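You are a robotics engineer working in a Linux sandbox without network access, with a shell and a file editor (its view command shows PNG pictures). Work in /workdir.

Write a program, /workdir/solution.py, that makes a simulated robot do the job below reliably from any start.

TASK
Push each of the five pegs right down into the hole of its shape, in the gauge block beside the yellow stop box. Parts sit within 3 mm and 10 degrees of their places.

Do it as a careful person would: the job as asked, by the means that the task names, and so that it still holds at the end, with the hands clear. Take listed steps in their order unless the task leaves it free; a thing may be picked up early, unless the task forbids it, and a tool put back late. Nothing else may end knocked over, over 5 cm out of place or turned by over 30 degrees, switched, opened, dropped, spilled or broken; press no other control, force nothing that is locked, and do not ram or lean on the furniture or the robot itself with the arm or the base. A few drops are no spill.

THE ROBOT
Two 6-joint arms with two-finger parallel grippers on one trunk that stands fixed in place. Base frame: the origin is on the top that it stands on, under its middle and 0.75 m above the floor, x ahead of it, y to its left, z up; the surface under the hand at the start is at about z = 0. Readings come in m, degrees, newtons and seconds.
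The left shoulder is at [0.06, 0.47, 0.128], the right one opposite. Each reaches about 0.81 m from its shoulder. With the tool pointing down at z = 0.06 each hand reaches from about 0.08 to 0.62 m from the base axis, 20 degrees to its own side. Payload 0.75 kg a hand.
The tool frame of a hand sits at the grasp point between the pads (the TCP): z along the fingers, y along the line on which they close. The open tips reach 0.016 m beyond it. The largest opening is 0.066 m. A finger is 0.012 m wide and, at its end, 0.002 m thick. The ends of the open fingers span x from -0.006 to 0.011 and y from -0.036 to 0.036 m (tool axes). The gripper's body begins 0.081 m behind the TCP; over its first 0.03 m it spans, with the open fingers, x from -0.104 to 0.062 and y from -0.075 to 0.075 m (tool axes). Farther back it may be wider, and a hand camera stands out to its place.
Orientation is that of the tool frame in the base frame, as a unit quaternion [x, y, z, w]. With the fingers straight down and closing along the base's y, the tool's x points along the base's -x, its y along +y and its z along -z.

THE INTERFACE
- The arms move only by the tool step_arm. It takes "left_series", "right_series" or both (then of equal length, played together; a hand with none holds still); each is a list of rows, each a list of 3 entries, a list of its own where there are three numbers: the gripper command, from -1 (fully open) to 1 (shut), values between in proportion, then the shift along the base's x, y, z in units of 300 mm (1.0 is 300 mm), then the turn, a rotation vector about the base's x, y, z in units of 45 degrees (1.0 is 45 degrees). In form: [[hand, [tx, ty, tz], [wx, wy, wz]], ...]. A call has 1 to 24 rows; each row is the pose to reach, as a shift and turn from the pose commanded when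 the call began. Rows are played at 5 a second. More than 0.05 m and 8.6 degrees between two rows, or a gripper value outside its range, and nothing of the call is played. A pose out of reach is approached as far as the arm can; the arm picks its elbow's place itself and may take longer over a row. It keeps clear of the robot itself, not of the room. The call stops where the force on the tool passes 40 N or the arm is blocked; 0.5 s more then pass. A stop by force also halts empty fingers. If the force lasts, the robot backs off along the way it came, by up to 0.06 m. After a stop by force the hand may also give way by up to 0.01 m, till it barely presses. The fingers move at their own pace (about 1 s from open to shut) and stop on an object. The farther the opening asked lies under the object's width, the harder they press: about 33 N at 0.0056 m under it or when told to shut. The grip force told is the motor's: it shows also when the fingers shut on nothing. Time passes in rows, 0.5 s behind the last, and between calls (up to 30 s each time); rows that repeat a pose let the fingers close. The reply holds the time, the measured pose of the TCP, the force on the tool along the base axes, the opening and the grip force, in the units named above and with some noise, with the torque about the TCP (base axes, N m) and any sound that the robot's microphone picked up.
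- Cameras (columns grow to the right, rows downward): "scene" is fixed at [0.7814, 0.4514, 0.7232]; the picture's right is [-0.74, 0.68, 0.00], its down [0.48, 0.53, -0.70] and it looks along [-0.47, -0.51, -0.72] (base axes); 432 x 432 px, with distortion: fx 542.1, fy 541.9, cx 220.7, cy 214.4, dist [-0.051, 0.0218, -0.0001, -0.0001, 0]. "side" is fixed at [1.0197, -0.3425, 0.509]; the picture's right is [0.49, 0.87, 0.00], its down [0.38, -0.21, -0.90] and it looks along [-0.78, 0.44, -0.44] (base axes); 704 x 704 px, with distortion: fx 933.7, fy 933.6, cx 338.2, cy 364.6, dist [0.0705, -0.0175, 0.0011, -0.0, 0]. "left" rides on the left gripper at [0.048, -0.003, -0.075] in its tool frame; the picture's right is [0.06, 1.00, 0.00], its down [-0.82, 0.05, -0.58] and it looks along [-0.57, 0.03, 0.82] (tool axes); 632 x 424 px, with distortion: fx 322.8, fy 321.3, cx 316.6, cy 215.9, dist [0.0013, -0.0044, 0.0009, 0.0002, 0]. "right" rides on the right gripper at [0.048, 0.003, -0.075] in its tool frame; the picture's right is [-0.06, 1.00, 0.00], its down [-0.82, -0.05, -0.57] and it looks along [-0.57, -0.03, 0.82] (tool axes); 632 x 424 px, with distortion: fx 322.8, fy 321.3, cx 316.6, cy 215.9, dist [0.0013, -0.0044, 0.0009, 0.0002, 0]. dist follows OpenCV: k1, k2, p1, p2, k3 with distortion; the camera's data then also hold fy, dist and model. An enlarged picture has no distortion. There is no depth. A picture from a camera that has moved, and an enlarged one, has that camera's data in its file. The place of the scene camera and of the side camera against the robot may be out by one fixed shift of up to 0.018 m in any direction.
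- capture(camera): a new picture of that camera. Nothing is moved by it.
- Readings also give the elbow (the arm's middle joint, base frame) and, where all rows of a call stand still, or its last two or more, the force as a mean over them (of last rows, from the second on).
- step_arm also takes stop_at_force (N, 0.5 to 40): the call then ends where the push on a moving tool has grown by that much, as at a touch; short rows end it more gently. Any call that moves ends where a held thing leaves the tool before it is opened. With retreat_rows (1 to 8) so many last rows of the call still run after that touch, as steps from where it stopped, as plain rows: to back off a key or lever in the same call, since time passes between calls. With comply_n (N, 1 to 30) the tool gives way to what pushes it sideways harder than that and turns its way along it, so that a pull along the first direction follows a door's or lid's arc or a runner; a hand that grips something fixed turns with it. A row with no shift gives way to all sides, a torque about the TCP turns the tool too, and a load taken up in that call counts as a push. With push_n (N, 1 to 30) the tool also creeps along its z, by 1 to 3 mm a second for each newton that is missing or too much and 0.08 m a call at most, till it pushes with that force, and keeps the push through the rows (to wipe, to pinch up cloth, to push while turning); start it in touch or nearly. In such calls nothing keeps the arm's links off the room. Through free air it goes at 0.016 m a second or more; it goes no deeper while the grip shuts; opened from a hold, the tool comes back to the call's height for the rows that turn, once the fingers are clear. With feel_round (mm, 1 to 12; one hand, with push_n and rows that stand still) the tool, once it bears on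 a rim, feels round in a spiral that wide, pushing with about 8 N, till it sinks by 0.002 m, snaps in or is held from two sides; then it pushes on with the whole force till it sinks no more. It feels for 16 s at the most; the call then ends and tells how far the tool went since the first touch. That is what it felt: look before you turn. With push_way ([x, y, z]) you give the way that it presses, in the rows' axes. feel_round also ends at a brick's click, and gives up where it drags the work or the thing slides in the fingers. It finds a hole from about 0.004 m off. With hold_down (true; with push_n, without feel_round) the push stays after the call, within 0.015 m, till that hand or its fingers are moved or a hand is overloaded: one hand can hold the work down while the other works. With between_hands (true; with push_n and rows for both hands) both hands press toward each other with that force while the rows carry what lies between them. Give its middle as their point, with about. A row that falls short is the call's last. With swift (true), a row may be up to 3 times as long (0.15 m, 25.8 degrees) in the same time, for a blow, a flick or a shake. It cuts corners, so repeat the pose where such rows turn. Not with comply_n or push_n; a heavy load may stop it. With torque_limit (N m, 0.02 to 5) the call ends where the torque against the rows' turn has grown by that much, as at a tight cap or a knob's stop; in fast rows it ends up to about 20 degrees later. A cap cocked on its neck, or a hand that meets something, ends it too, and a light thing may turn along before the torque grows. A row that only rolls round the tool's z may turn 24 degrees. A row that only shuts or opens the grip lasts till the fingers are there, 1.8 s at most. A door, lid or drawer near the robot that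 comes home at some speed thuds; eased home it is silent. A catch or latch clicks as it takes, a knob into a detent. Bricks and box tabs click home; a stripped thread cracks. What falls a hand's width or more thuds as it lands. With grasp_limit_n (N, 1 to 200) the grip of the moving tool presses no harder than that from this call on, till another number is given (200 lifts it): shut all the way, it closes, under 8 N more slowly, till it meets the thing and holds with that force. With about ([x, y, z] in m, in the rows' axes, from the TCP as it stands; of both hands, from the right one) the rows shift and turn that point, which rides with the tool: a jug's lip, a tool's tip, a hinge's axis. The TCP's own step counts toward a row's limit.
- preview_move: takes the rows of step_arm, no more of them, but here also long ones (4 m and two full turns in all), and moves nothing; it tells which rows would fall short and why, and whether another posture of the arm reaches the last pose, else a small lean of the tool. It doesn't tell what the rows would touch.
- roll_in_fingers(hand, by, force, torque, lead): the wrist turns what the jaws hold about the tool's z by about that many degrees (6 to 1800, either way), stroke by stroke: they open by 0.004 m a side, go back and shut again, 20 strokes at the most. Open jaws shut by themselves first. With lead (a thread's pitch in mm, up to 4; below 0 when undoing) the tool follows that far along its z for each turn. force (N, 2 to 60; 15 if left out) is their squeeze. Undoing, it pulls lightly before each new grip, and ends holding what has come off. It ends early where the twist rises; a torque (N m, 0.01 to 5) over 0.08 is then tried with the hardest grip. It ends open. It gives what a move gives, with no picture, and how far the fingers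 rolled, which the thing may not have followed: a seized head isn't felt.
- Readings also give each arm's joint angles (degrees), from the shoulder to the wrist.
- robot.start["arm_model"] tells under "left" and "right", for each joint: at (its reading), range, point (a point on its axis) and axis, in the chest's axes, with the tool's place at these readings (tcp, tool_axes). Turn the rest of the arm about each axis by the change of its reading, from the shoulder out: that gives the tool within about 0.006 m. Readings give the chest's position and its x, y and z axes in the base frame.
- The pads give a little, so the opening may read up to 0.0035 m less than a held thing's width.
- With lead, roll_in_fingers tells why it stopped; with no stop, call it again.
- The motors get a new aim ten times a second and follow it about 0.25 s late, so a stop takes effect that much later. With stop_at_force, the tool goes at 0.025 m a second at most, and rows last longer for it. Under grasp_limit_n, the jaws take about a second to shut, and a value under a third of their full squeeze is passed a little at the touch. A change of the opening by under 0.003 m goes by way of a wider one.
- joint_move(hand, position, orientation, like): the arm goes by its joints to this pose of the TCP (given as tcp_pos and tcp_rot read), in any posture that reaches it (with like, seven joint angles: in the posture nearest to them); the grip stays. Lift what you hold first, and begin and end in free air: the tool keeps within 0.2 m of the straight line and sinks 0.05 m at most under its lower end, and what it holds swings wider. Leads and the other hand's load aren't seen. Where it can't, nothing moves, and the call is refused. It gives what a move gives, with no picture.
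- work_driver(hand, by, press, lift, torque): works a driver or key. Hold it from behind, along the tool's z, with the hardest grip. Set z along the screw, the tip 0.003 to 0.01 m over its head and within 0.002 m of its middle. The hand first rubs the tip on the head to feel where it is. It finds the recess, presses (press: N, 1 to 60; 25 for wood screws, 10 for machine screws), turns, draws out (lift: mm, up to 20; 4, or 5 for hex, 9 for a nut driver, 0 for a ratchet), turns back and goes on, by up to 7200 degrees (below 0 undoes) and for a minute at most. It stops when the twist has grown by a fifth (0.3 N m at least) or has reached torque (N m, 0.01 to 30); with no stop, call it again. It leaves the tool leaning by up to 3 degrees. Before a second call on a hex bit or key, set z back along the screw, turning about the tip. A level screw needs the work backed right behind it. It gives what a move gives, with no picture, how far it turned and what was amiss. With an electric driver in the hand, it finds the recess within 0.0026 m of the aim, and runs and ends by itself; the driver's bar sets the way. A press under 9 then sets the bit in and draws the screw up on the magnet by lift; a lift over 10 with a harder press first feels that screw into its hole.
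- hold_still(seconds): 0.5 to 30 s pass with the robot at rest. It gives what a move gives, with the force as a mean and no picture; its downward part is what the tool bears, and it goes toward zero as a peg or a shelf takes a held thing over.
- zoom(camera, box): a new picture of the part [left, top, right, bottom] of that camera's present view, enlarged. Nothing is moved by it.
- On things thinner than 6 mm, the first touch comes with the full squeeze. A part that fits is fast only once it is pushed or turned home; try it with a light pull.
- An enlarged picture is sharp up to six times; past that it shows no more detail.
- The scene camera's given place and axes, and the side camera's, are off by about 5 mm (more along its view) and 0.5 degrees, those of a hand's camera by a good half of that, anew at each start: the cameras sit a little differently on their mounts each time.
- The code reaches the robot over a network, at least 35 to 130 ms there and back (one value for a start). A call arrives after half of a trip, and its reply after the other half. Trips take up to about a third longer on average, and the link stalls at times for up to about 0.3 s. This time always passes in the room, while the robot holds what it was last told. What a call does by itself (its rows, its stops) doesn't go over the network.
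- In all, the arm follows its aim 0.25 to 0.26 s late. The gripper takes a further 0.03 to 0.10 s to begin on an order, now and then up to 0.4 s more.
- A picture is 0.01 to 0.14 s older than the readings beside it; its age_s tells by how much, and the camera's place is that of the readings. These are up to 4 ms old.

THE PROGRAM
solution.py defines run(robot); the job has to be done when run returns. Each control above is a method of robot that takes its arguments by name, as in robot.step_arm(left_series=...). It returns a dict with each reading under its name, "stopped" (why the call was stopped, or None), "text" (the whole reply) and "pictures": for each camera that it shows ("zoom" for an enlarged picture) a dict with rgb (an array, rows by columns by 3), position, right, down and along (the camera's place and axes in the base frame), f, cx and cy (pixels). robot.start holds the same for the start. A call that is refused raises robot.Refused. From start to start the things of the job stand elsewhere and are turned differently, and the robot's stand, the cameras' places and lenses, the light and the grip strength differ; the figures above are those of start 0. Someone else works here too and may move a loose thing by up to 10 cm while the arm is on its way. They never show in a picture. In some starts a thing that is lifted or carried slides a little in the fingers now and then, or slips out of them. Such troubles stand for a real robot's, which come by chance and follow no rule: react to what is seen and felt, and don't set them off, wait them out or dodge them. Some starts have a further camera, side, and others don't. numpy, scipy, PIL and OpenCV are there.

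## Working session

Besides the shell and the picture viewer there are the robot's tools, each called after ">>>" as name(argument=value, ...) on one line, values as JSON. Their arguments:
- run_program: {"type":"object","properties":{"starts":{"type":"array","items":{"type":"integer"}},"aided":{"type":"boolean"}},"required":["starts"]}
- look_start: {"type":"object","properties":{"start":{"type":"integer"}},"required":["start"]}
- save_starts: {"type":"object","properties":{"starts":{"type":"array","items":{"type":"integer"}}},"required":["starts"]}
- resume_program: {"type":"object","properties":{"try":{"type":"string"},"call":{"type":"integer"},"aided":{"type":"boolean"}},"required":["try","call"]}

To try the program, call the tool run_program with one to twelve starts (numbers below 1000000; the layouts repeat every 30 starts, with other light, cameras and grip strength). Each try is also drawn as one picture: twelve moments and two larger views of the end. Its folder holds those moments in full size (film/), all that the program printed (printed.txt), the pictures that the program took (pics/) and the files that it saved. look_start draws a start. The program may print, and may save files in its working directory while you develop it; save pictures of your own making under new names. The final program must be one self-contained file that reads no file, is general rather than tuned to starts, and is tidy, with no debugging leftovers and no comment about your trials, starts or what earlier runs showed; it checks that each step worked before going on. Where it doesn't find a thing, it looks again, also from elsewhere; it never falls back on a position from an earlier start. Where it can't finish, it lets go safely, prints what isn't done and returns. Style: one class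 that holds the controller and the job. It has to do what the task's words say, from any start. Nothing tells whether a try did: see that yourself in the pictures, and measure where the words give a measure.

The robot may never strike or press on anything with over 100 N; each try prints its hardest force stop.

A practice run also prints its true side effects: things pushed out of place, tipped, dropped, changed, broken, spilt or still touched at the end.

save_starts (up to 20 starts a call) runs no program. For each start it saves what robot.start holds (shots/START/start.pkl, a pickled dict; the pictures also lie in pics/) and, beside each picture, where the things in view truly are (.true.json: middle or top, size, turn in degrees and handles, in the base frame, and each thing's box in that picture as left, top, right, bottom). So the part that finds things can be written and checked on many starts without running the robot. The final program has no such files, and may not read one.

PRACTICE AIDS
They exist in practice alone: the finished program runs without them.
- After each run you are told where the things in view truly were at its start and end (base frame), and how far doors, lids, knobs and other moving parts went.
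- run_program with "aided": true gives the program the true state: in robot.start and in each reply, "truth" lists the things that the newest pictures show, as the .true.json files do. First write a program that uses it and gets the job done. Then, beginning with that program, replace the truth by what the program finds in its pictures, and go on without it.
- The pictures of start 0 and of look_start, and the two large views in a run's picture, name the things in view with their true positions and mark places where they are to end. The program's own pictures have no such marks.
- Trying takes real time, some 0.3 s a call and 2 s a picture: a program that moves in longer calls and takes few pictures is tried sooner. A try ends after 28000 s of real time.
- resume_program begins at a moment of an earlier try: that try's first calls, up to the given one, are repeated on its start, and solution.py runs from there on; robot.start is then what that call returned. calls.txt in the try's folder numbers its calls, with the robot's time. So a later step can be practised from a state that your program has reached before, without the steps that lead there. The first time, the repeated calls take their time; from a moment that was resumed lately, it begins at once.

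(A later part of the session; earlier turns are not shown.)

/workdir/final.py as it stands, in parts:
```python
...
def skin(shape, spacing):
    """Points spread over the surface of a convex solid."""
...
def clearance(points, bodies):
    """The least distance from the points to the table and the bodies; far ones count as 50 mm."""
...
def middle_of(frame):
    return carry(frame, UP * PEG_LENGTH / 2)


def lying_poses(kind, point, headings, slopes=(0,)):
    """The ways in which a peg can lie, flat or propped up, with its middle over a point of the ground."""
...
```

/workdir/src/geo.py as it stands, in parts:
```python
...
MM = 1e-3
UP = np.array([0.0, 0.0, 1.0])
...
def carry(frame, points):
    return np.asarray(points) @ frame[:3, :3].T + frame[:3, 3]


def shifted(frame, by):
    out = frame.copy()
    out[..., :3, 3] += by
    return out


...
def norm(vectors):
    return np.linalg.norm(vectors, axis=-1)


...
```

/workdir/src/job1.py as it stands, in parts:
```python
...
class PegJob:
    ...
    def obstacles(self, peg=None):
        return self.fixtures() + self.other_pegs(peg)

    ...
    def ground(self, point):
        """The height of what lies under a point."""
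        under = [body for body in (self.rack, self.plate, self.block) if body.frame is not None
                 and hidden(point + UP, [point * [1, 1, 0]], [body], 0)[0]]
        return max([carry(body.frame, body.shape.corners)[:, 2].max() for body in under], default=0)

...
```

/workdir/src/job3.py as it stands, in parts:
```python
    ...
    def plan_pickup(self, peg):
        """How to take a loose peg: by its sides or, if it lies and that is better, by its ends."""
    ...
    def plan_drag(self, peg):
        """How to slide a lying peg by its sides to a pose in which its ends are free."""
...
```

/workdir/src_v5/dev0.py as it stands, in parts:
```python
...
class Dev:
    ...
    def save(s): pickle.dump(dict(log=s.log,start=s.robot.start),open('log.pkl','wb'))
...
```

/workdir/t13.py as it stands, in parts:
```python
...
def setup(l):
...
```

View /workdir/runs/020_start3251/film.png

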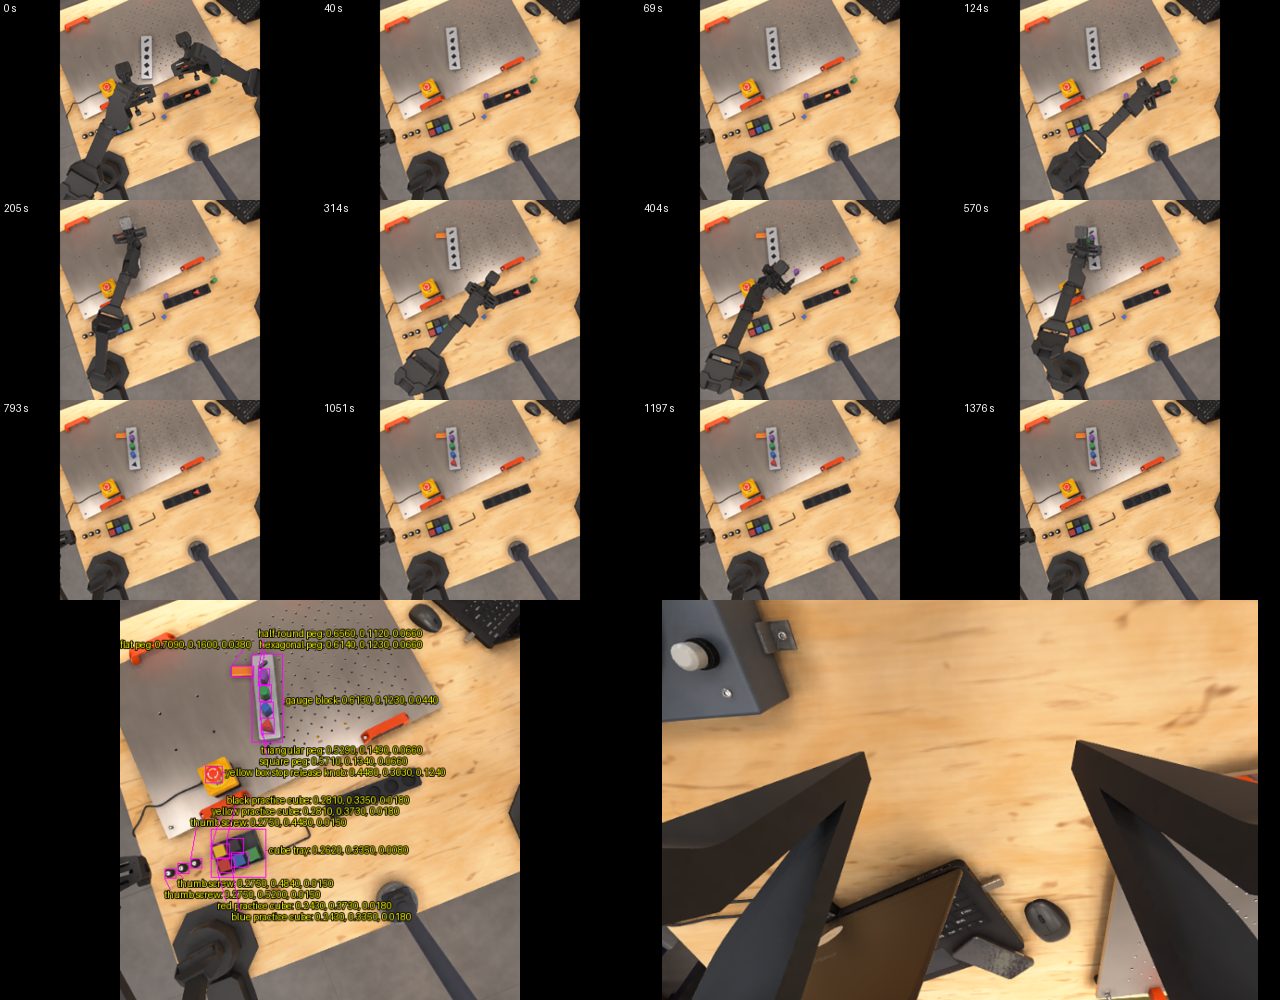

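```bash
cd /workdir && head -70 runs/020_start3251/calls.txt | cut -c1-170; ls runs/020_start3251/pics | head -40; cat src/parts.py
```

```text
1 2.4 s joint_move
2 5.0 s joint_move
3 5.0 s zoom
4 8.9 s zoom
5 10.8 s zoom
6 12.2 s zoom
7 13.7 s zoom
8 20.3 s step_arm
9 20.4 s zoom
10 26.8 s step_arm
11 32.4 s step_arm
12 33.4 s step_arm
13 33.5 s zoom
14 40.1 s step_arm
15 41.1 s step_arm
16 41.2 s zoom
17 41.4 s zoom
18 42.1 s zoom
19 42.2 s zoom
20 42.8 s zoom
21 43.0 s zoom
22 43.8 s zoom
23 44.0 s zoom
24 44.9 s zoom
25 45.1 s zoom
26 51.1 s step_arm
27 54.3 s step_arm
28 54.5 s zoom
29 56.8 s step_arm
30 61.9 s step_arm
31 64.5 s step_arm
32 64.6 s zoom
33 65.6 s zoom
34 69.2 s zoom
35 71.3 s zoom
36 77.5 s step_arm
37 77.6 s zoom
38 85.0 s step_arm
39 85.1 s zoom
40 85.9 s zoom
41 86.5 s zoom
42 87.4 s zoom
43 88.3 s zoom
44 104.1 s step_arm
45 105.3 s step_arm
46 105.4 s zoom
47 107.8 s step_arm
48 107.9 s zoom
49 109.6 s step_arm
50 110.8 s step_arm
51 112.0 s step_arm
52 113.2 s step_arm
53 114.4 s step_arm
54 115.9 s step_arm
55 117.1 s step_arm
56 118.4 s step_arm
57 118.5 s zoom
58 120.2 s step_arm
59 121.5 s step_arm
60 122.8 s step_arm
61 124.0 s step_arm
62 125.2 s step_arm
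63 126.8 s step_arm
64 128.9 s step_arm
65 129.0 s zoom
66 129.3 s zoom
67 143.3 s step_arm
68 143.4 s zoom
69 145.1 s step_arm
70 146.3 s step_arm
000_left.json
000_left.png
000_right.json
000_right.png
000_scene.json
000_scene.png
000_side.json
000_side.png
003_zoom.json
003_zoom.png
005_zoom.json
005_zoom.png
006_zoom.json
006_zoom.png
008_zoom.json
008_zoom.png
009_zoom.json
009_zoom.png
012_zoom.json
012_zoom.png
018_zoom.json
018_zoom.png
022_zoom.json
022_zoom.png
023_zoom.json
023_zoom.png
024_zoom.json
024_zoom.png
025_zoom.json
025_zoom.png
026_zoom.json
026_zoom.png
027_zoom.json
027_zoom.png
028_zoom.json
028_zoom.png
029_zoom.json
029_zoom.png
030_zoom.json
030_zoom.png

# ---------------------------------------------------------------- the parts

PEG_LENGTH, PEG_BEVEL, CHAMFER, PLAY = 55 * MM, 0.9 * MM, 0.95 * MM, 0.35 * MM
PLATE_TOP, BLOCK_TOP, HOLE_DEPTH = 32 * MM, 56 * MM, 18 * MM
END_FOR_END = pose([0, 0, PEG_LENGTH], turn(0, np.pi))
ENTERED, SEATED = 4 * MM, HOLE_DEPTH - 1.5 * MM
IN_HOLE = slack(0.4, 1, rise=5)


def peg_kind(outline, symmetry, colour, place, twist, closings):
    """closings: the lines along which the fingers may close (degrees), each with its cost."""
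    return Record(outline=outline * MM, symmetry=symmetry, shape=peg_shape(outline * MM, PEG_LENGTH, PEG_BEVEL),
                  colour=Record(**dict(zip(("hue", "spread", "pale"), colour))), closings=closings,
                  hole=pose([place * MM, 0, 0], turn(2, twist * DEG)))


KINDS = {
    "triangular": peg_kind(ring(16.4, [0, 120, 240]), 3, (2, 8, 0.35), -88, -20,
                           {0: 0, 60: 0, 120: 0, 30: 7, 90: 7, 150: 7}),
    "square": peg_kind(ring(200 ** 0.5, [45, 135, 225, 315]), 4, (222, 20, 0.15), -44, 35,
                       {0: 0, 90: 0, 45: 4, 135: 4}),
    "hexagonal": peg_kind(ring(13.5, np.arange(6) * 60), 6, (120, 35, 0.15), 0, -10,
                          {30: 0, 90: 0, 150: 0, 0: 4, 60: 4, 120: 4}),
    "half-round": peg_kind(ring(13.9, np.linspace(-115.5, 115.5, 11)) - [3.9, 0], 1, (292, 34, 0.15), 44, 70,
                           {0: 0, 90: 1, 72: 3, 108: 3}),
    "flat": peg_kind(cut_rectangle(28, 12, 3), 2, (22, 5, 0.52), 88, 125, {90: 0, 0: 1, 20: 8, 160: 8}),
}
BLOCK = block_shape(cut_rectangle(229, 54.6, 3.7) * MM, BLOCK_TOP - PLATE_TOP,
                    [carry(kind.hole, at_height(widened(kind.outline, PLAY), 0))[:, :2] for kind in KINDS.values()],
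                    CHAMFER)
RACK_TOP, POCKET_DEPTH = 14 * MM, 10 * MM
RACK = slab(cut_rectangle(260, 50, 4) * MM, 0, RACK_TOP)
RACK.edges = bar_edges(RACK, 4 * MM)

# The plate is found by its two near handles; its origin lies between them.
HANDLES = [slab((cut_rectangle(26, 130, 5) + [0, y]) * MM, 36 * MM, 68 * MM) for y in (-226, 226)]
HANDLE_MARKS = Record(edges=np.vstack([bar_edges(handle, 4 * MM) for handle in HANDLES]))
HANDLE_COLOUR = Record(hue=14, spread=5, pale=0.6)
PLATE = box((-14, 466), (-398, 398), (22, 32))
PLATE_FITTINGS = [box((-13, 13), (y - 67, y + 67), (22, 72)) for y in (-226, 226)]
STOP_BOX = box((15, 125), (160, 295), (0, 132))
POLE = slab(ring(55, np.arange(8) * 45) * MM, 0, 0.8)


def is_lying(frame):
    return frame[2, 2] < np.cos(30 * DEG)


def middle_of(frame):
    return carry(frame, UP * PEG_LENGTH / 2)


def lying_poses(kind, point, headings, slopes=(0,)):
    """The ways in which a peg can lie, flat or propped up, with its middle over a point of the ground."""
    poses = []
    for normal, slope in product(side_normals(kind.outline)[:len(kind.outline) // kind.symmetry], slopes):
        on_face = pose(UP * (kind.outline @ normal).max(), turn(1, np.pi / 2) @ turn(2, -heading_of(normal)))
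        propped = pose([-PEG_LENGTH / 2 * np.cos(slope * DEG), 0, 0], turn(1, -slope * DEG))
        poses.append(spun(pose(point), headings) @ propped @ on_face)
    return np.vstack(poses)


# ---------------------------------------------------------------- the gripper, in tool axes

FULL_OPENING, FULL_SQUEEZE, LIGHT_SQUEEZE = 66 * MM, 200, 8
FINGERS = [hull(MM * np.array([[x, side * y, z] for xs, thick, z in (((-1, 10), 2, 14.8), ((-18, 27), 16, -55),
                                                                    ((-18, 27), 26, -81))
                               for x in xs for y in (0, thick)])) for side in (-1, 1)]
HAND_BODY = [box((-28, 28), (-75, 75), (-81, -112)), box((28, 66), (-14, 14), (-72, -102)),
             box((-104, -28), (-28, 28), (-95, -160)), box((-32, 32), (-32, 32), (-112, -235))]
FINGER_SKINS = [skin(finger, 5 * MM) for finger in FINGERS]
HAND_SKIN = np.vstack([skin(part, 10 * MM) for part in HAND_BODY])


def opened(width):
    return min(width + 16 * MM, FULL_OPENING)


def approach(tool):
    """The pose from which a hand closes in on a grasp."""
    return shifted(backed(tool, 55 * MM), UP * 15 * MM)


def finger_points(tool, opening):
    return carry(tool, np.vstack([points + [0, side * opening / 2, 0] for side, points in zip((-1, 1), FINGER_SKINS)]))


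def hand_points(tool, opening):
    return np.vstack([finger_points(tool, opening), carry(tool, HAND_SKIN)])


def hand_bodies(tool, opening):
    fingers = [Record(shape=finger, frame=tool @ pose([0, side * opening / 2, 0]))
               for side, finger in zip((-1, 1), FINGERS)]
    return fingers + [Record(shape=part, frame=tool) for part in HAND_BODY]


def finger_marks(opening):
    """The outlines of both fingertips as the hand's own camera sees them."""
    edges = []
    for side in (-1, 1):
        start, end, inside = (np.array([[x, side * (opening / MM / 2 + y), z] for x, y, z in rows]) * MM for rows in (
            [(9.55, 0, 14.8), (-0.3, 0, 14.8), (9.55, 2, 14.8)], [(-0.3, 0, 14.8), (-8.2, 0, -30), (19, 7.5, -20)],
            [(4, 0, 0)]))
        edges.append(edge_points(start, end, -UP, UP, inside[0]))
    return Record(shape=Record(edges=np.vstack(edges)), colour=None, frame=np.eye(4))


def crowding(obstacles, tool, opening, skimming=False):
    """A cost for how near a hand comes to other things at a pose and on its way there; it may skim the ground."""
    rooms = [clearance(hand_points(backed(tool, back), opening), obstacles) + back / 20
             for back in np.array([0, 8, 20, 45] if skimming else [0, 20, 45]) * MM]
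    lacking = (0.3 if skimming else 2.5) - min(rooms) / MM
    return max(0, 2.5 - min(rooms[-3:]) / (4 * MM)) ** 2 + (lacking > 0) * (30 + 5 * lacking ** 2)


def grasp_table(rows):
    """Grasps as tool poses in the peg's frame, each with its width, its tilt and a cost for a poor seat."""
    return Record(**dict(zip(("frames", "widths", "tilts", "flaws"), map(np.array, zip(*rows)))))


def side_grasps(kind):
    """Ways to hold a peg by its sides, near its top."""
    rows = []
    for (line, cost), flip, tilt in product(kind.closings.items(), (0, 180), range(-65, 81, 5)):
        across = kind.outline @ ring(1, [line])[0]
        ends = [kind.outline[np.abs(across - end) < 0.3 * MM].mean(0) for end in (across.min(), across.max())]
        rot = tool_rot((line + flip - 90) * DEG, tilt * DEG)
        pinch = np.array([3, 0, np.interp(tilt, (40, 60), (5, 9))]) * MM
        frame = pose(np.r_[np.mean(ends, 0), PEG_LENGTH - 11 * MM] - rot @ pinch, rot)
        rows.append((frame, np.ptp(across), tilt * DEG, cost))
    return grasp_table(rows)


def end_grasps():
    """Ways to hold a peg by its two end faces."""
    rots = [tool_rot(heading * DEG, np.pi / 2) @ turn(2, roll * DEG)
            for heading, roll in product(range(0, 360, 10), (-90, 90))]
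    return grasp_table((pose(UP * PEG_LENGTH / 2 - rot @ [4.5 * MM, 0, 9 * MM], rot), PEG_LENGTH, np.pi / 2, 0)
                       for rot in rots)


def meeting_pose(side):
    """Where the left (1) or right (-1) hand holds out a peg for the other, its fingers one above the other."""
    return spun(pose([0.3, 0, 0.14], tool_rot(-side * np.pi / 2, 70 * DEG)), -side * 90)
```

```bash
cd /workdir && cat src/geo.py src/shapes.py; cat t13.py; cat off.py; cat src/hook.py; cat build.sh
```

```text
"""Push the five pegs into the holes of the gauge block.

Models of the parts are fitted to the edges in enlarged pictures. The fixed camera gives the layout,
the hand cameras correct the arms' readings, and the joints are aimed past their friction.
Each peg is gripped near its top, lined up over its hole under two or more cameras, pushed down and measured.
"""
from contextlib import suppress
from itertools import product
from types import SimpleNamespace as Record

import cv2
import numpy as np
from scipy.spatial import ConvexHull
from scipy.spatial.transform import Rotation

DEG = np.pi / 180
MM = 1e-3
UP = np.array([0.0, 0.0, 1.0])
HANDS = ("left", "right")


# ---------------------------------------------------------------- rigid motions

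def turn(axis, angle):
    """Rotation matrices about the x, y or z axis (0, 1, 2), for one angle or many."""
    angle = np.asarray(angle, float)
    i, j = (axis + 1) % 3, (axis + 2) % 3
    rot = np.zeros(angle.shape + (3, 3))
    rot[..., axis, axis] = 1
    rot[..., i, i] = rot[..., j, j] = np.cos(angle)
    rot[..., j, i] = np.sin(angle)
    rot[..., i, j] = -np.sin(angle)
    return rot


def pose(position=(0, 0, 0), rot=np.eye(3)):
    """Homogeneous transforms from positions and rotation matrices."""
    position, rot = np.asarray(position, float), np.asarray(rot)
    out = np.zeros(np.broadcast_shapes(position.shape[:-1], rot.shape[:-2]) + (4, 4))
    out[..., :3, :3], out[..., :3, 3], out[..., 3, 3] = rot, position, 1
    return out


def inv(frame):
    return np.linalg.inv(frame)


def carry(frame, points):
    return np.asarray(points) @ frame[:3, :3].T + frame[:3, 3]


def shifted(frame, by):
    out = frame.copy()
    out[..., :3, 3] += by
    return out


def nudged(frame, step):
    """Frames shifted by step[:3] and turned about their origins by step[3:] (outer axes)."""
    rot = Rotation.from_rotvec(step[..., 3:].reshape(-1, 3)).as_matrix().reshape(step.shape[:-1] + (3, 3))
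    return pose(frame[..., :3, 3] + step[..., :3], rot @ frame[..., :3, :3])


def gap(frame, origin):
    """The step that nudges origin onto frame."""
    rot = frame[..., :3, :3] @ np.swapaxes(origin[..., :3, :3], -1, -2)
    return np.concatenate([frame[..., :3, 3] - origin[..., :3, 3], Rotation.from_matrix(rot).as_rotvec()], -1)


def spun(frame, degrees, axis=2):
    """The frame turned about one of its own axes, by each of the angles."""
    return frame @ pose(rot=turn(axis, np.multiply(degrees, DEG)))


def slack(shift, turning, rise=None, tipping=None):
    """Six standard deviations of a pose, from millimetres and degrees."""
    rise, tipping = shift if rise is None else rise, turning if tipping is None else tipping
    return np.r_[np.array([shift, shift, rise]) * MM, np.array([tipping, tipping, turning]) * DEG]


def backed(tool, distance):
    return tool @ pose([0, 0, -distance])


def around(point, width, height):
    """The corners of a box reaching so far to each side of a point, and so far up and down."""
    return np.asarray(point) + np.array(list(product((-1, 1), repeat=3))) * [width, width, height]


def norm(vectors):
    return np.linalg.norm(vectors, axis=-1)


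def unit(vectors):
    return vectors / np.maximum(norm(vectors), 1e-12)[..., None]


def wrap(angle, period=2 * np.pi):
    return (angle + period / 2) % period - period / 2


def heading_of(vector):
    return np.arctan2(vector[1], vector[0])


def yaw_of(frame):
    return np.arctan2(frame[1, 0] - frame[0, 1], frame[0, 0] + frame[1, 1])


def tool_rot(heading, tilt):
    """Fingers tilted from straight down toward the heading; the camera is behind them."""
    return turn(2, heading) @ turn(1, np.pi - np.asarray(tilt))


# ---------------------------------------------------------------- arm kinematics
# Joints: waist heading, upper arm from vertical, elbow bend, forearm roll, wrist bend, tool roll.

UPPER_ARM, FOREARM, WRIST = 0.30594, 0.300, 0.19975
MOVING_JOINTS = [0, 1, 3, 4, 5, 6]
JOINT_ZERO = np.array([0, 11.23, -11.24, 0, 0, 0]) * DEG
JOINT_LOW = np.array([-150, -60, 7, -165, 8, -170]) * DEG
JOINT_HIGH = np.array([150, 79, 150, 165, 123, 170]) * DEG
JOINT_STIFFNESS = np.array([130, 130, 300, 35, 190, 12.0])
JOINT_LAG = np.array([[0.17, 2.4, 0.6, 0.15, 0.45, 0.3], [-0.15, 0.4, -0.15, -0.15, -0.05, -0.25]]) * DEG


def forward(shoulder, q):
    """Tool pose, elbow, wrist and the six joint axes for one posture or many."""
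    q = np.asarray(q)
    waist = turn(2, q[..., 0])
    upper = waist @ turn(1, q[..., 1])
    fore = upper @ turn(1, q[..., 2])
    hand = fore @ turn(2, q[..., 3]) @ turn(1, q[..., 4])
    elbow = shoulder + UPPER_ARM * upper[..., 2]
    wrist = elbow + FOREARM * fore[..., 2]
    tool = pose(wrist + WRIST * hand[..., 2], hand @ turn(2, q[..., 5]))
    axes = np.stack([waist[..., 2], waist[..., 1], waist[..., 1], fore[..., 2], hand[..., 1], hand[..., 2]], -2)
    return tool, elbow, wrist, axes


def jacobian(shoulder, q):
    """How the tool shifts and turns with each joint."""
    tool, elbow, wrist, axes = forward(shoulder, q)
    pivots = np.stack(np.broadcast_arrays(shoulder, shoulder, elbow, wrist, wrist, wrist), -2)
    levers = tool[..., None, :3, 3] - pivots
    return np.swapaxes(np.concatenate([np.cross(axes, levers), axes], -1), -1, -2)


def inverse(shoulder, tool):
    """Elbow-up postures for one tool pose or many; the arm stops just short of full stretch."""
    reach = tool[..., :3, 3] - WRIST * tool[..., :3, 2] - shoulder
    cosine = (norm(reach) ** 2 - UPPER_ARM ** 2 - FOREARM ** 2) / (2 * UPPER_ARM * FOREARM)
    bend = np.arccos(np.clip(cosine, -1, np.cos(6 * DEG)))
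    waist = np.arctan2(reach[..., 1], reach[..., 0])
    upper = (np.arctan2(norm(reach[..., :2]), reach[..., 2])
             - np.arctan2(FOREARM * np.sin(bend), UPPER_ARM + FOREARM * np.cos(bend)))
    m = np.swapaxes(turn(2, waist) @ turn(1, upper + bend), -1, -2) @ tool[..., :3, :3]
    return np.stack([waist, upper, bend, np.arctan2(m[..., 1, 2], m[..., 0, 2]),
                     np.arccos(np.clip(m[..., 2, 2], -1, 1)), np.arctan2(m[..., 2, 1], -m[..., 2, 0])], -1)


def within_limits(q):
    return np.all((q >= JOINT_LOW) & (q <= JOINT_HIGH), axis=-1)


def strain(q):
    """A cost that grows toward full stretch, a straight wrist and the joints' stops."""
    spare = (UPPER_ARM + FOREARM) * (1 - np.cos(q[..., 2] / 2))
    near_stop = np.minimum(q - JOINT_LOW, JOINT_HIGH - q)[..., [0, 1, 3, 4, 5]]
    cost = (np.maximum(0, 5 - spare / (5.5 * MM)) ** 2 + (q[..., 3] / 2) ** 2 + (q[..., 5] / 3) ** 2
            + (np.maximum(0, 2.5 - near_stop / (6 * DEG)) ** 2).sum(-1))
    return np.where(within_limits(q), cost, np.inf)


def error_basis(shoulder, q):
    """How offsets of the joints and of the arm's foot show at the tool."""
    joints = jacobian(shoulder, q) * np.array([1, 1, 1.5, 2.5, 2.5, 2.5]) * DEG
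    return np.concatenate([joints, np.broadcast_to(np.diag(slack(8, 0.7)), joints.shape)], -1)


def nearness(q, others):
    """How far the part of a pose error that the basis does not explain carries between postures."""
    apart = norm((q[..., None, :] - others) * [1, 1, 1, 0.5, 0.5, 0.3])
    return 0.85 * np.exp(-0.5 * (apart / (30 * DEG)) ** 2) + 0.15 * np.exp(-apart / (10 * DEG))


# ---------------------------------------------------------------- shapes

def ring(radius, degrees):
    return radius * np.c_[np.cos(np.multiply(degrees, DEG)), np.sin(np.multiply(degrees, DEG))]


def cut_rectangle(length, width, cut):
    x, y = length / 2, width / 2
    half = np.array([[x, cut - y], [x, y - cut], [x - cut, y], [cut - x, y]])
    return np.vstack([half, -half])


def side_normals(outline):
    return unit(np.roll(outline, -1, 0) - outline) @ [[0, -1], [1, 0]]


def widened(outline, by):
    after = side_normals(outline)
    before = np.roll(after, 1, 0)
    return outline + by * (before + after) / (1 + (before * after).sum(1))[:, None]


def at_height(outline, z):
    return np.c_[outline, np.full(len(outline), z)]


def hull(corners):
    """A convex solid: its corners, and its faces as rows of outward normal and offset."""
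    return Record(corners=corners, faces=np.unique(ConvexHull(corners).equations.round(7), axis=0))


def slab(outline, bottom, top):
    return hull(np.vstack([at_height(outline, bottom), at_height(outline, top)]))


def box(x, y, z):
    return hull(np.array(list(product(x, y, z))) * MM)


def skin(shape, spacing):
    """Points spread over the surface of a convex solid."""
    points = []
    for a, b, c in shape.corners[ConvexHull(shape.corners).simplices]:
        n = int(max(norm(b - a), norm(c - a), norm(c - b)) / spacing * 1.5) + 1
        points += [a + (b - a) * i / n + (c - a) * j / n for i in range(n + 1) for j in range(n + 1 - i)]
    points = np.vstack([shape.corners, points])
    return np.vstack([shape.corners, points[np.unique(np.floor(points / spacing), axis=0, return_index=True)[1]]])


def clearance(points, bodies):
    """The least distance from the points to the table and the bodies; far ones count as 50 mm."""
    least = min(points[:, 2].min(), 50 * MM)
    for body in bodies:
        corners = carry(body.frame, body.shape.corners)
        near = points[np.all((points > corners.min(0) - max(least, 0)) & (points < corners.max(0) + max(least, 0)), 1)]
        if len(near):
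            faces = body.shape.faces
            least = min(least, (carry(inv(body.frame), near) @ faces[:, :3].T + faces[:, 3]).max(1).min())
    return least


def edge_points(starts, ends, first, second, inside, spacing=1.5 * MM):
    """Along straight edges: point, direction, the normals of both faces, and a point inside the part."""
    rows = []
    for a, b, m, n in zip(*np.broadcast_arrays(starts, ends, first, second)):
        count = max(1, round(norm(b - a) / spacing))
        rows += [[a + (b - a) * (k + 0.5) / count, unit(b - a), m, n, inside] for k in range(count)]
    return np.array(rows)


def loop_points(outline, z, *rest):
    corners = at_height(outline, z)
    return edge_points(corners, np.roll(corners, -1, 0), *rest)


def bar_edges(shape, spacing):
    """The top and the foot of a slab."""
    outline, (bottom, top) = shape.corners[:len(shape.corners) // 2, :2], shape.corners[[0, -1], 2]
    sides, middle = at_height(side_normals(outline), 0), shape.corners.mean(0)
    return np.vstack([loop_points(outline, top, UP, sides, middle, spacing),
                      loop_points(outline, bottom, sides, -UP, middle, spacing)])


def peg_shape(outline, length, bevel):
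    """A prism standing on its origin, bevelled at both ends."""
    sides, middle = at_height(side_normals(outline), 0), UP * length / 2
    face, low, high = widened(outline, -bevel), at_height(outline, bevel), at_height(outline, length - bevel)
    shape = hull(np.vstack([at_height(face, 0), low, high, at_height(face, length)]))
    edges = [edge_points(low, high, sides, np.roll(sides, 1, 0), middle, 2 * MM)]
    for end, inner, out in ((0, bevel, -UP), (length, length - bevel, UP)):
        slopes = unit(sides + out)
        edges += [loop_points(face, end, out, slopes, middle), loop_points(outline, inner, slopes, sides, middle)]
    shape.edges = np.vstack(edges)
    return shape


def block_shape(outline, height, holes, chamfer):
    """A block hanging from its origin, with the two rims of each chamfered hole."""
    shape = slab(outline, -height, 0)
    rims = [loop_points(outline, 0, UP, UP, UP * 0, 6 * MM)]
    for hole in holes:
        slopes, middle = unit(UP - at_height(side_normals(hole), 0)), np.r_[hole.mean(0), 0]
        rims += [loop_points(widened(hole, chamfer), 0, UP, -UP, middle),
                 loop_points(hole, -1.25 * chamfer, slopes, slopes, middle)]
    shape.edges = np.vstack(rims)
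    return shape

from off import *
from rect import truth
import dev
def setup(l):
    j=PegJob(fake(l));T=truth(l)
    j.block.frame=dev.blockbody(T).frame
    v=make_view(j.pictures['scene'],j.fixed[0].frame);j.overview=v
    h=Record(shape=HANDLE_MARKS,colour=HANDLE_COLOUR,frame=None)
    s=T['yellow stop box'];R=turn(2,(s['yaw']+90)*DEG);j.plate.frame=pose(np.r_[s['centre'][:2],0]-R@[0.07,0.226,0],R)
    r=T.get('peg rack');j.rack.frame=r and pose([*r['centre'][:2],0],turn(2,r['yaw']*DEG))
    for p in j.pegs:
        p.frame=dev.pegbody(T,p.name).frame if p.name+' peg' in T else None
    for a in j.arms:a.q=a.rest
    return j
if __name__=='__main__':
  for l in map(int,sys.argv[1:]):
    j=setup(l);out=[]
    if l==28:j.pegs[0].frame=shifted([f for f in pickle.load(open('runs/009_start58/fits.pkl','rb')) if f['name']=='triangular'][1]['frame'],UP*1.2*MM)
    for p in j.pegs:
        if p.frame is None:p.failures=99
    while p:=j.next_peg():
        m=j.plan_pickup(p)
        if m is None or is_lying(p.frame): out.append(p.name[:3]+':NONE');p.failures=99;continue
        d=m.to_hole
        def room(q):return min(clearance(j.arm_points(m.arm,q),[Record(shape=POLE,frame=np.eye(4))]) for q in (q,j.raised(m.arm,q,.13)))
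        r=room(j.posture(m.arm,approach(m.start@m.grasp)))
        if r<.03: out.append('POLE%.0f'%(r/MM))
        t=tell(m);q=j.posture(m.arm,m.goal@m.grasp)
        if m.cost>4 or not d:out.append('%s:%s%s c%.0f t%d w%d'%(p.name[:3],t[0][0],'D' if d else 'S',t[1],t[3],t[5])+(' bend%.0f'%(q[2]/DEG) if d else ' @%d,%d'%tuple(t[6][:2])))
        p.frame=m.goal
        if d:p.frame=shifted(m.goal,-UP*6*MM);p.depth=18*MM
        else:
            p.moves+=1
            if p.moves>3:p.failures=99
    print(l,' | '.join(out),flush=True)
import pickle,sys,time
exec(open('/workdir/final.py').read())
np.set_printoptions(precision=1,suppress=True,linewidth=200)
def fake(layout):
    return Record(start=pickle.load(open(f'/workdir/shots/{layout}/start.pkl','rb')),Refused=ValueError)
def job_from(run,layout,upto):
    j=PegJob(fake(layout));F=[f for f in pickle.load(open(f'/workdir/runs/{run}/fits.pkl','rb')) if f['n']<=upto]
    b=[f for f in F if f['name']=='block'][1]['frame'];j.block.frame=pose([*b[:2,3],BLOCK_TOP],turn(2,yaw_of(b)))
    j.plate.frame=[f for f in F if f['name']=='handles'][-1]['frame'];j.rack.frame=[f for f in F if f['name']=='rack'][-1]['frame']
    n0=[f for f in F if f['name']=='rack'][-1]['n']
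    for p in j.pegs:
        c=[f for f in F if f['name']==p.name and f['n']>n0]
        p.frame=c[0]['frame'] if c else None
    j.overview=make_view(j.pictures['scene'],j.fixed[0].frame)
    for a in j.arms:a.q=a.rest
    return j
def tell(m): return None if m is None else (m.arm.name,round(float(m.cost),1),'tilt',round(np.degrees(np.arctan2(-m.grasp[2,0],-m.grasp[2,2]))),'w',round(m.width/MM),(m.goal[:3,3]/MM).round(),round(yaw_of(m.goal)/DEG))


# ---- development only
import pickle, time, traceback
np.set_printoptions(precision=1, suppress=True, linewidth=220)
def fmt(g): return np.r_[g[:3]/MM, g[3:]/DEG]
def say(*a): print(*a, file=open('dev.txt', 'a'))
LOG = Record(n=0, clock=0, pics=0, last=None, fits=[], moves=[])
_match, _locate, _fit = match, locate, fit
def dump(view, body, blockers, tag):
    LOG.fits.append(dict(n=view.n, tag=tag, view=view.frame, f=view.f, centre=view.centre, frame=body.frame, name=name_of(body),
                         blockers=[(b.frame, b.shape.faces) for b in blockers]))
def name_of(body):
    for n, k in KINDS.items():
        if body.shape is k.shape: return n
    return {id(BLOCK): 'block', id(RACK): 'rack', id(HANDLE_MARKS): 'handles'}.get(id(body.shape), 'fingers')
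def locate(view, body, guesses, reach, freedom, blockers=(), *a, **k):
    t = time.process_time(); f = _locate(view, body, guesses, reach, freedom, blockers, *a, **k)
    if f.frame is not None:
        ref = body.frame if body.frame is not None else np.eye(4)
        say('    loc', view.n, name_of(body)[:5], 'e%.2f c%.2f n%d' % (f.edges, f.contrast, f.count), fmt(gap(f.frame, ref)), '%.1fs' % (time.process_time()-t))
        dump(view, Record(shape=body.shape, frame=f.frame), blockers, 'loc')
    return f
def fit(sights, free, *a, **k):
    _fit(sights, free, *a, **k)
    if len(sights) > 1:
        say('    joint', ' | '.join('%d %s e%.2f n%d' % (v.n, name_of(b)[:3], m.edges, m.count) for v, b, bl in sights for m in [match(v, b, bl)]))
        for s in sights: dump(*s, 'joint')
class Spy:
    def __init__(s, robot): s.r = robot; s.start = robot.start; s.Refused = robot.Refused
    def __getattr__(s, n):
        def call(**k):
            LOG.n += 1; r = getattr(s.r, n)(**k)
            if 'clock' in r:
                LOG.clock = r['clock']; LOG.last = r
                odd = [l for l in r['text'].splitlines() if not l.startswith(('clock', 'left_', 'right_', 'chest', 'stops so far', 'left joints', 'right joints'))]
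                if odd or r['stopped']: say('  !!', LOG.n, n, r['stopped'], odd)
            return r
        return call
class DevJob(PegJob):
    def snap(s, *a, **k):
        v = super().snap(*a, **k); v.n = LOG.n; return v
    def move(s, arm, postures, **k):
        q0 = arm.q; super().move(arm, postures, **k)
        LOG.moves.append((arm.name, q0, arm.q, arm.aim, arm.way.copy(), postures[-1], bool(arm.peg), k, arm.synced, LOG.last[arm.name + '_force']))
        say('   mv', LOG.n, arm.name[0], 'miss', fmt(gap(forward(arm.shoulder, arm.q)[0], forward(arm.shoulder, postures[-1])[0])), 'q', (arm.q/DEG).round(), 'w%.1f' % (arm.width/MM), k or '')
    def sight_hole(s, arm, hole, watcher):
        super().sight_hole(arm, hole, watcher)
        say('  TIP', fmt(gap(arm.peg.frame, hole)), 'held', fmt(gap(arm.held, LOG.held)))
    def plan(s, peg, *a, **k):
        t = time.process_time(); m = super().plan(peg, *a, **k)
        if m is None: say(' PLAN', peg.name, 'none'); return m
        say(' PLAN', peg.name, m.arm.name, 'direct' if m.to_hole else 'staged', 'cost %.1f tilt %.0f w %.0f' % (m.cost, np.degrees(np.arctan2(-m.grasp[2, 0], -m.grasp[2, 2])), m.width/MM), (m.goal[:3, 3]/MM).round(), '%.1fs' % (time.process_time()-t))
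        LOG.held = inv(m.grasp); return m
    def take(s, peg, m, *a):
        if m: say(' TAKE', LOG.n, peg.name, m.arm.name, 'cost %.1f w %.0f' % (m.cost, m.width/MM), 'lean %.0f' % np.degrees(np.arccos(m.start[2, 2])), 'tool z', (m.start @ m.grasp)[:3, 2].round(2).tolist(), (middle_of(m.start)/MM).round())
        try: super().take(peg, m, *a)
        finally:
            if m: say(' GRIP', LOG.n, 'w %.1f' % (m.arm.width/MM))
    def find_peg(s, peg):
        super().find_peg(peg); say(' FOUND', LOG.n, peg.name, None if peg.frame is None else ((peg.frame[:3, 3]/MM).round(), round(np.degrees(np.arccos(min(1, peg.frame[2, 2]))))))
    def sight_seat(s, arm, peg):
        r = super().sight_seat(arm, peg); say(' SEAT', LOG.n, peg.name, arm.name, bool(r), '%.1f' % ((BLOCK_TOP - r.frame[2, 3])/MM if r else 0)); return r
    def check_seat(s, peg):
        r = super().check_seat(peg); say(' DEPTH', LOG.n, peg.name, r, '%.1f' % (peg.depth/MM)); return r
def traced(name):
    def f(s, *a, **k):
        say(' >', name, LOG.n, LOG.clock, *[getattr(x, 'name', '') for x in a if isinstance(x, Record)])
        try: return getattr(PegJob, name)(s, *a, **k)
        except RuntimeError as e:
            if not getattr(e, 'told', 0): say(' TROUBLE', LOG.n, e); e.told = 1
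            raise
    setattr(DevJob, name, f)
for _n in ('calibrate', 'find_block', 'survey', 'fetch', 'insert', 'stand', 'let_go', 'push_home', 'coax', 'deliver', 'retreat', 'inspect', 'drag', 'hand_over', 'put_down'):
    if hasattr(PegJob, _n): traced(_n)
MODE = ''
class DropJob(DevJob):
    """drops every peg once on its way to the hole"""
    def insert(s, arm, hole):
        peg = arm.peg
        if not hasattr(s, 'rng'): s.rng = np.random.default_rng(int(abs(s.robot.start['left_tcp_pos'][0]) * 1e4))
        if not getattr(peg, 'dropped', 0) and not is_lying(peg.home):
            peg.dropped = 1
            a, b = arm.q, s.posture(arm, shifted(hole, UP * 45 * MM) @ inv(arm.held))
            q = s.raised(arm, a + (b - a) * s.rng.uniform(0.05, 0.9), 0.13)
            q[4] += s.rng.uniform(-15, 15) * DEG
            s.travel(arm, q)
            say(' DROP', LOG.n, peg.name, (s.tool(arm)[:3, 3]/MM).round())
            s.grip(arm, FULL_OPENING); s.grip(arm, 0); s.check_load(arm)
        return super().insert(arm, hole)
class MovedJob(DevJob):
    """believes things to be elsewhere, as if someone had moved them"""
    count = 0
    def fetch(s, peg):
        if not hasattr(s, 'rng'): s.rng = np.random.default_rng(int(abs(s.robot.start['left_tcp_pos'][0]) * 1e4))
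        s.count += 1
        by = np.r_[ring(s.rng.uniform(0.015, 0.1), [s.rng.uniform(0, 360)])[0], 0, 0, 0, s.rng.uniform(-25, 25) * DEG]
        if s.count in (1, 5) and peg.depth == 0:
            peg.frame = nudged(peg.frame, by); say(' FAKE peg', fmt(by))
        if s.count == 3:
            if norm(nudged(s.block.frame, by)[:2, 3]) > 0.58: by[:2] *= -1
            m = nudged(s.block.frame, by) @ inv(s.block.frame); say(' FAKE block', fmt(by))
            s.block.frame = m @ s.block.frame
            for p in s.pegs:
                if p.depth > 0: p.frame = m @ p.frame
        return super().fetch(peg)
class LyingJob(DevJob):
    def next_peg(s):
        for p in s.pegs[1:]: p.failures = 99
        return super().next_peg()
def run(robot):
    spy = Spy(robot)
    if MODE == 'noside': spy.start = dict(spy.start, pictures={k: v for k, v in spy.start['pictures'].items() if k != 'side'})
    job = {'': DevJob, 'noside': DevJob, 'moved': MovedJob, 'drop': DropJob, 'lying': LyingJob}[MODE](spy)
    try: job.run()
    except Exception: print(traceback.format_exc()[-700:]); say(traceback.format_exc())
    print('depths', [round(float(p.depth/MM), 1) for p in job.pegs], 'calls', LOG.n, 'clock', LOG.clock)
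    pickle.dump(LOG.moves, open('moves.pkl', 'wb'))
    pickle.dump(LOG.fits, open('fits.pkl', 'wb'))
#!/bin/bash
cd /workdir/src
cat geo.py shapes.py vision.py parts.py job1.py job2.py job3.py > ../final.py
if [ "$1" = final ]; then cp ../final.py ../solution.py; else cat ../final.py hook.py > ../solution.py; fi
if [ -n "$1" ] && [ "$1" != final ]; then sed -i "s/^MODE = ''/MODE = '$1'/" ../solution.py; fi
python3 -m py_compile ../solution.py
```

```bash
cd /workdir && ls runs/020_start3251/pics/*.png | wc -l && python3 - <<'E'
from PIL import Image, ImageDraw
import glob
ims=[]
for r in ('020_start3251','020_start3282'):
    fs=sorted(glob.glob(f'runs/{r}/pics/*_zoom.png'))[:8]
    for f in fs:
        im=Image.open(f).convert('RGB');im.thumbnail((300,300));c=Image.new('RGB',(300,300));c.paste(im);ImageDraw.Draw(c).text((3,3),r[-4:]+' '+f[-12:-9],fill='yellow');ims.append(c)
m=Image.new('RGB',(1200,1200))
for i,c in enumerate(ims):m.paste(c,(i%4*300,i//4*300))
m.save('v/early.png')
E
grep -n -v -E "zoom$|step_arm$" runs/020_start3251/calls.txt | head; sed -n 70,125p runs/020_start3251/calls.txt | awk '{printf "%s:%s:%s  ", $1,$2,substr($4,1,1)}'
```

```text
351
1:1 2.4 s joint_move
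2:2 5.0 s joint_move
105:105 209.3 s joint_move
70:146.3:s  71:147.6:s  72:149.8:s  73:151.6:s  74:153.0:s  75:154.8:s  76:156.7:s  77:161.6:s  78:161.7:z  79:162.9:z  80:163.9:z  81:164.8:z  82:165.5:z  83:166.3:z  84:167.3:z  85:184.0:s  86:185.2:s  87:185.3:z  88:187.4:s  89:188.6:s  90:189.9:s  91:191.1:s  92:191.2:z  93:192.9:s  94:194.3:s  95:194.4:z  96:196.1:s  97:197.4:s  98:199.0:s  99:201.0:s  100:201.1:z  101:201.4:z  102:205.3:s  103:206.6:s  104:208.4:s  105:209.3:j  106:214.3:s  107:215.3:s  108:215.4:z  109:216.5:z  110:217.6:z  111:218.4:z  112:219.1:z  113:220.0:z  114:221.0:z  115:223.2:z  116:223.4:z  117:225.5:z  118:227.7:z  119:227.8:z  120:229.8:z  121:233.9:s  122:234.0:z  123:262.7:s  124:262.8:z  125:263.8:z  
```

View /workdir/v/early.png

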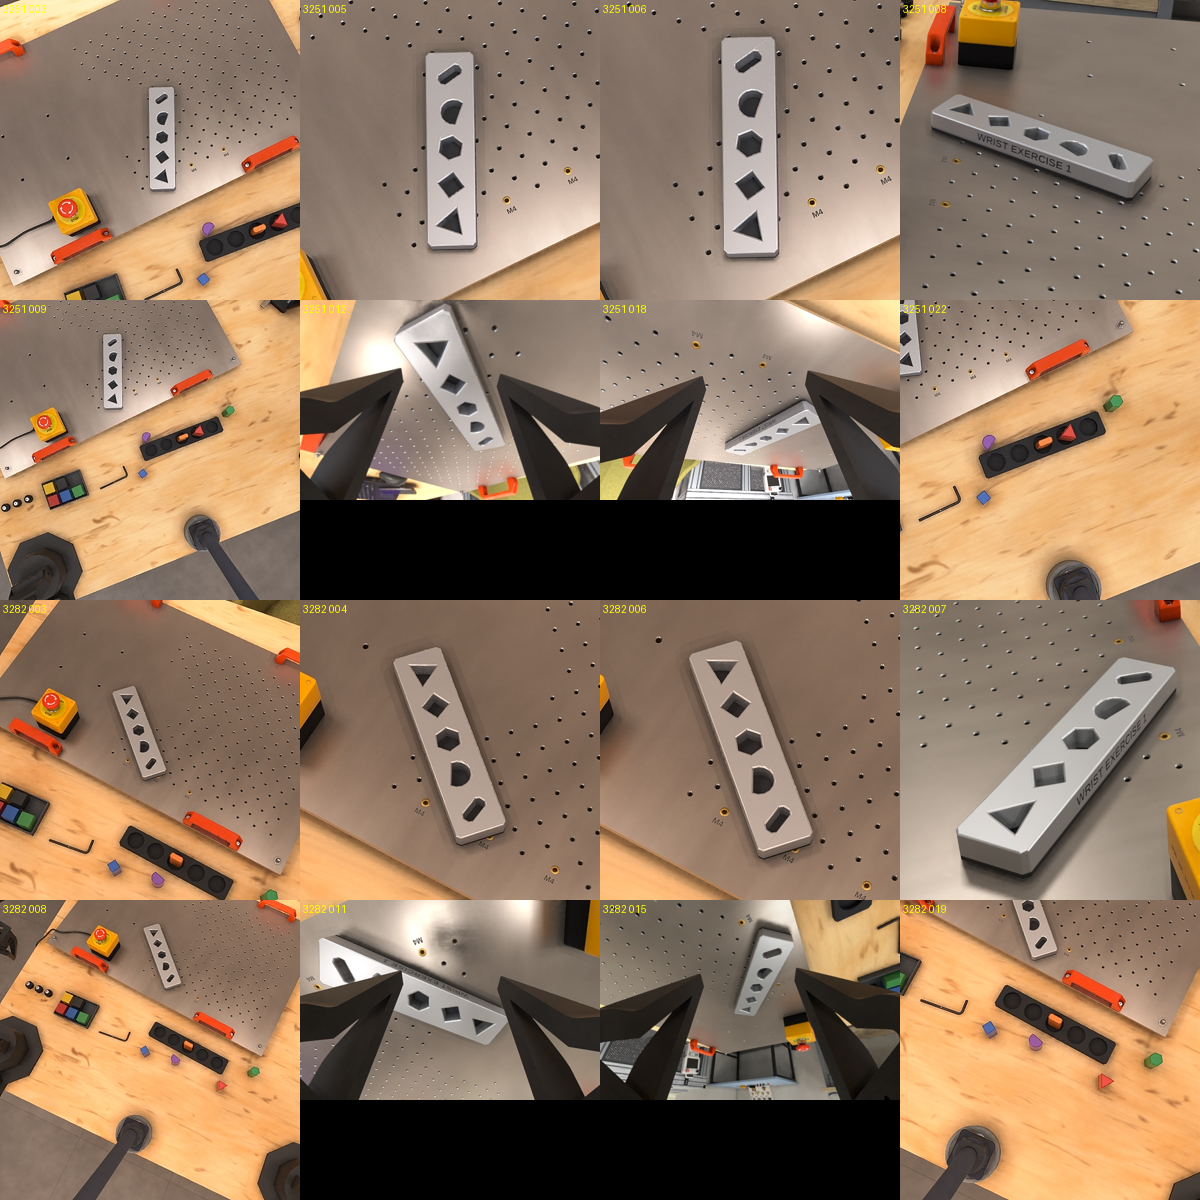

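```bash
cd /workdir && nproc && cat > t40.py <<'E'
from t13 import *
from multiprocessing import Pool
def case(seed):
    rng=np.random.default_rng(seed);l=int(rng.integers(30));j=setup(l)
    order=sorted([p for p in j.pegs],key=lambda p:-norm((j.block.frame@p.kind.hole)[:3,3]-j.arms[0].shoulder))
    k=int(rng.integers(5));peg=order[k]
    if peg.frame is None: return None
    for p in order[:k]: p.frame=shifted(j.block.frame@p.kind.hole,-UP*18*MM);p.depth=18*MM
    a,b=peg.frame[:3,3],(j.block.frame@peg.kind.hole)[:3,3]
    for _ in range(200):
        s=min(1,rng.uniform(0,1.3));pt=a+(b-a)*s+np.r_[rng.normal(0,.035,2),0];pt[2]=j.ground(pt)
        fs=lying_poses(peg.kind,pt,[rng.uniform(0,360)]);f=fs[rng.integers(len(fs))]
        pts=carry(f,skin(peg.shape,5*MM))
        if clearance(pts+UP*1*MM,j.obstacles(peg))>0.3*MM and min(j.ground(c) for c in carry(f,[[0,0,.015],[0,0,.04]]))>pt[2]-1e-3: break
    else: return None
    peg.frame=f;return j,peg,l
def one(seed):
    c=case(seed)
    if c is None:return None
    j,peg,l=c;m=j.plan_pickup(peg);cost=m.cost if m else np.inf;s=None
    if cost>45:s=j.plan_drag(peg)
    R=min(norm((middle_of(peg.frame)-a.shoulder)[:2]) for a in j.arms)
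    r=j.plan_rake(peg) if hasattr(j,'plan_rake') and cost>45 else None
    return seed,l,peg.name,(middle_of(peg.frame)/MM).round(),round(R,3),round(cost,1),s and round(s.cost,1),r and round(r.cost,1)
if __name__=='__main__':
    cv2.setNumThreads(1)
    seeds=range(int(sys.argv[1]),int(sys.argv[2])) if len(sys.argv)==3 else map(int,sys.argv[1:])
    with Pool(4) as P: out=[r for r in P.map(one,seeds,1) if r]
    print(len(out),'cases; hard:',sum(r[5]>45 for r in out))
    for r in sorted(out,key=lambda r:r[4]):
        if r[5]>45:print(*r)
E
export OMP_NUM_THREADS=1 OPENBLAS_NUM_THREADS=1; time python3 t40.py 0 200
```

```text
2
Still running in the background as job /tmp/bash_jobs.1000/e49932518542 (pid 7505).
```

```bash
cat /tmp/bash_jobs.1000/e49932518542/stdout /tmp/bash_jobs.1000/e49932518542/stderr
```

```text
2
200 cases; hard: 11
60 5 square [291.  56.  10.] 0.474 inf 66.1 None
197 28 triangular [503. 229.  40.] 0.504 inf 8.3 None
82 21 triangular [462. 152.  40.] 0.513 83.5 2.9 None
28 19 triangular [431.  80.  40.] 0.538 inf 2.7 None
14 4 square [380.  -4.  10.] 0.565 49.1 15.6 None
93 28 triangular [605. 267.  40.] 0.582 inf None None
104 21 triangular [594. 150.  40.] 0.623 58.9 16.0 None
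95 13 hexagonal [593. 132.  44.] 0.631 45.1 16.3 None
34 1 triangular [589.  50.  40.] 0.675 inf 3.3 None
156 29 triangular [643.  95.  64.] 0.693 inf 5.0 None
116 7 triangular [721.  -6.  40.] 0.808 inf None None

real	18m6.487s
user	35m14.691s
sys	0m2.004s
```

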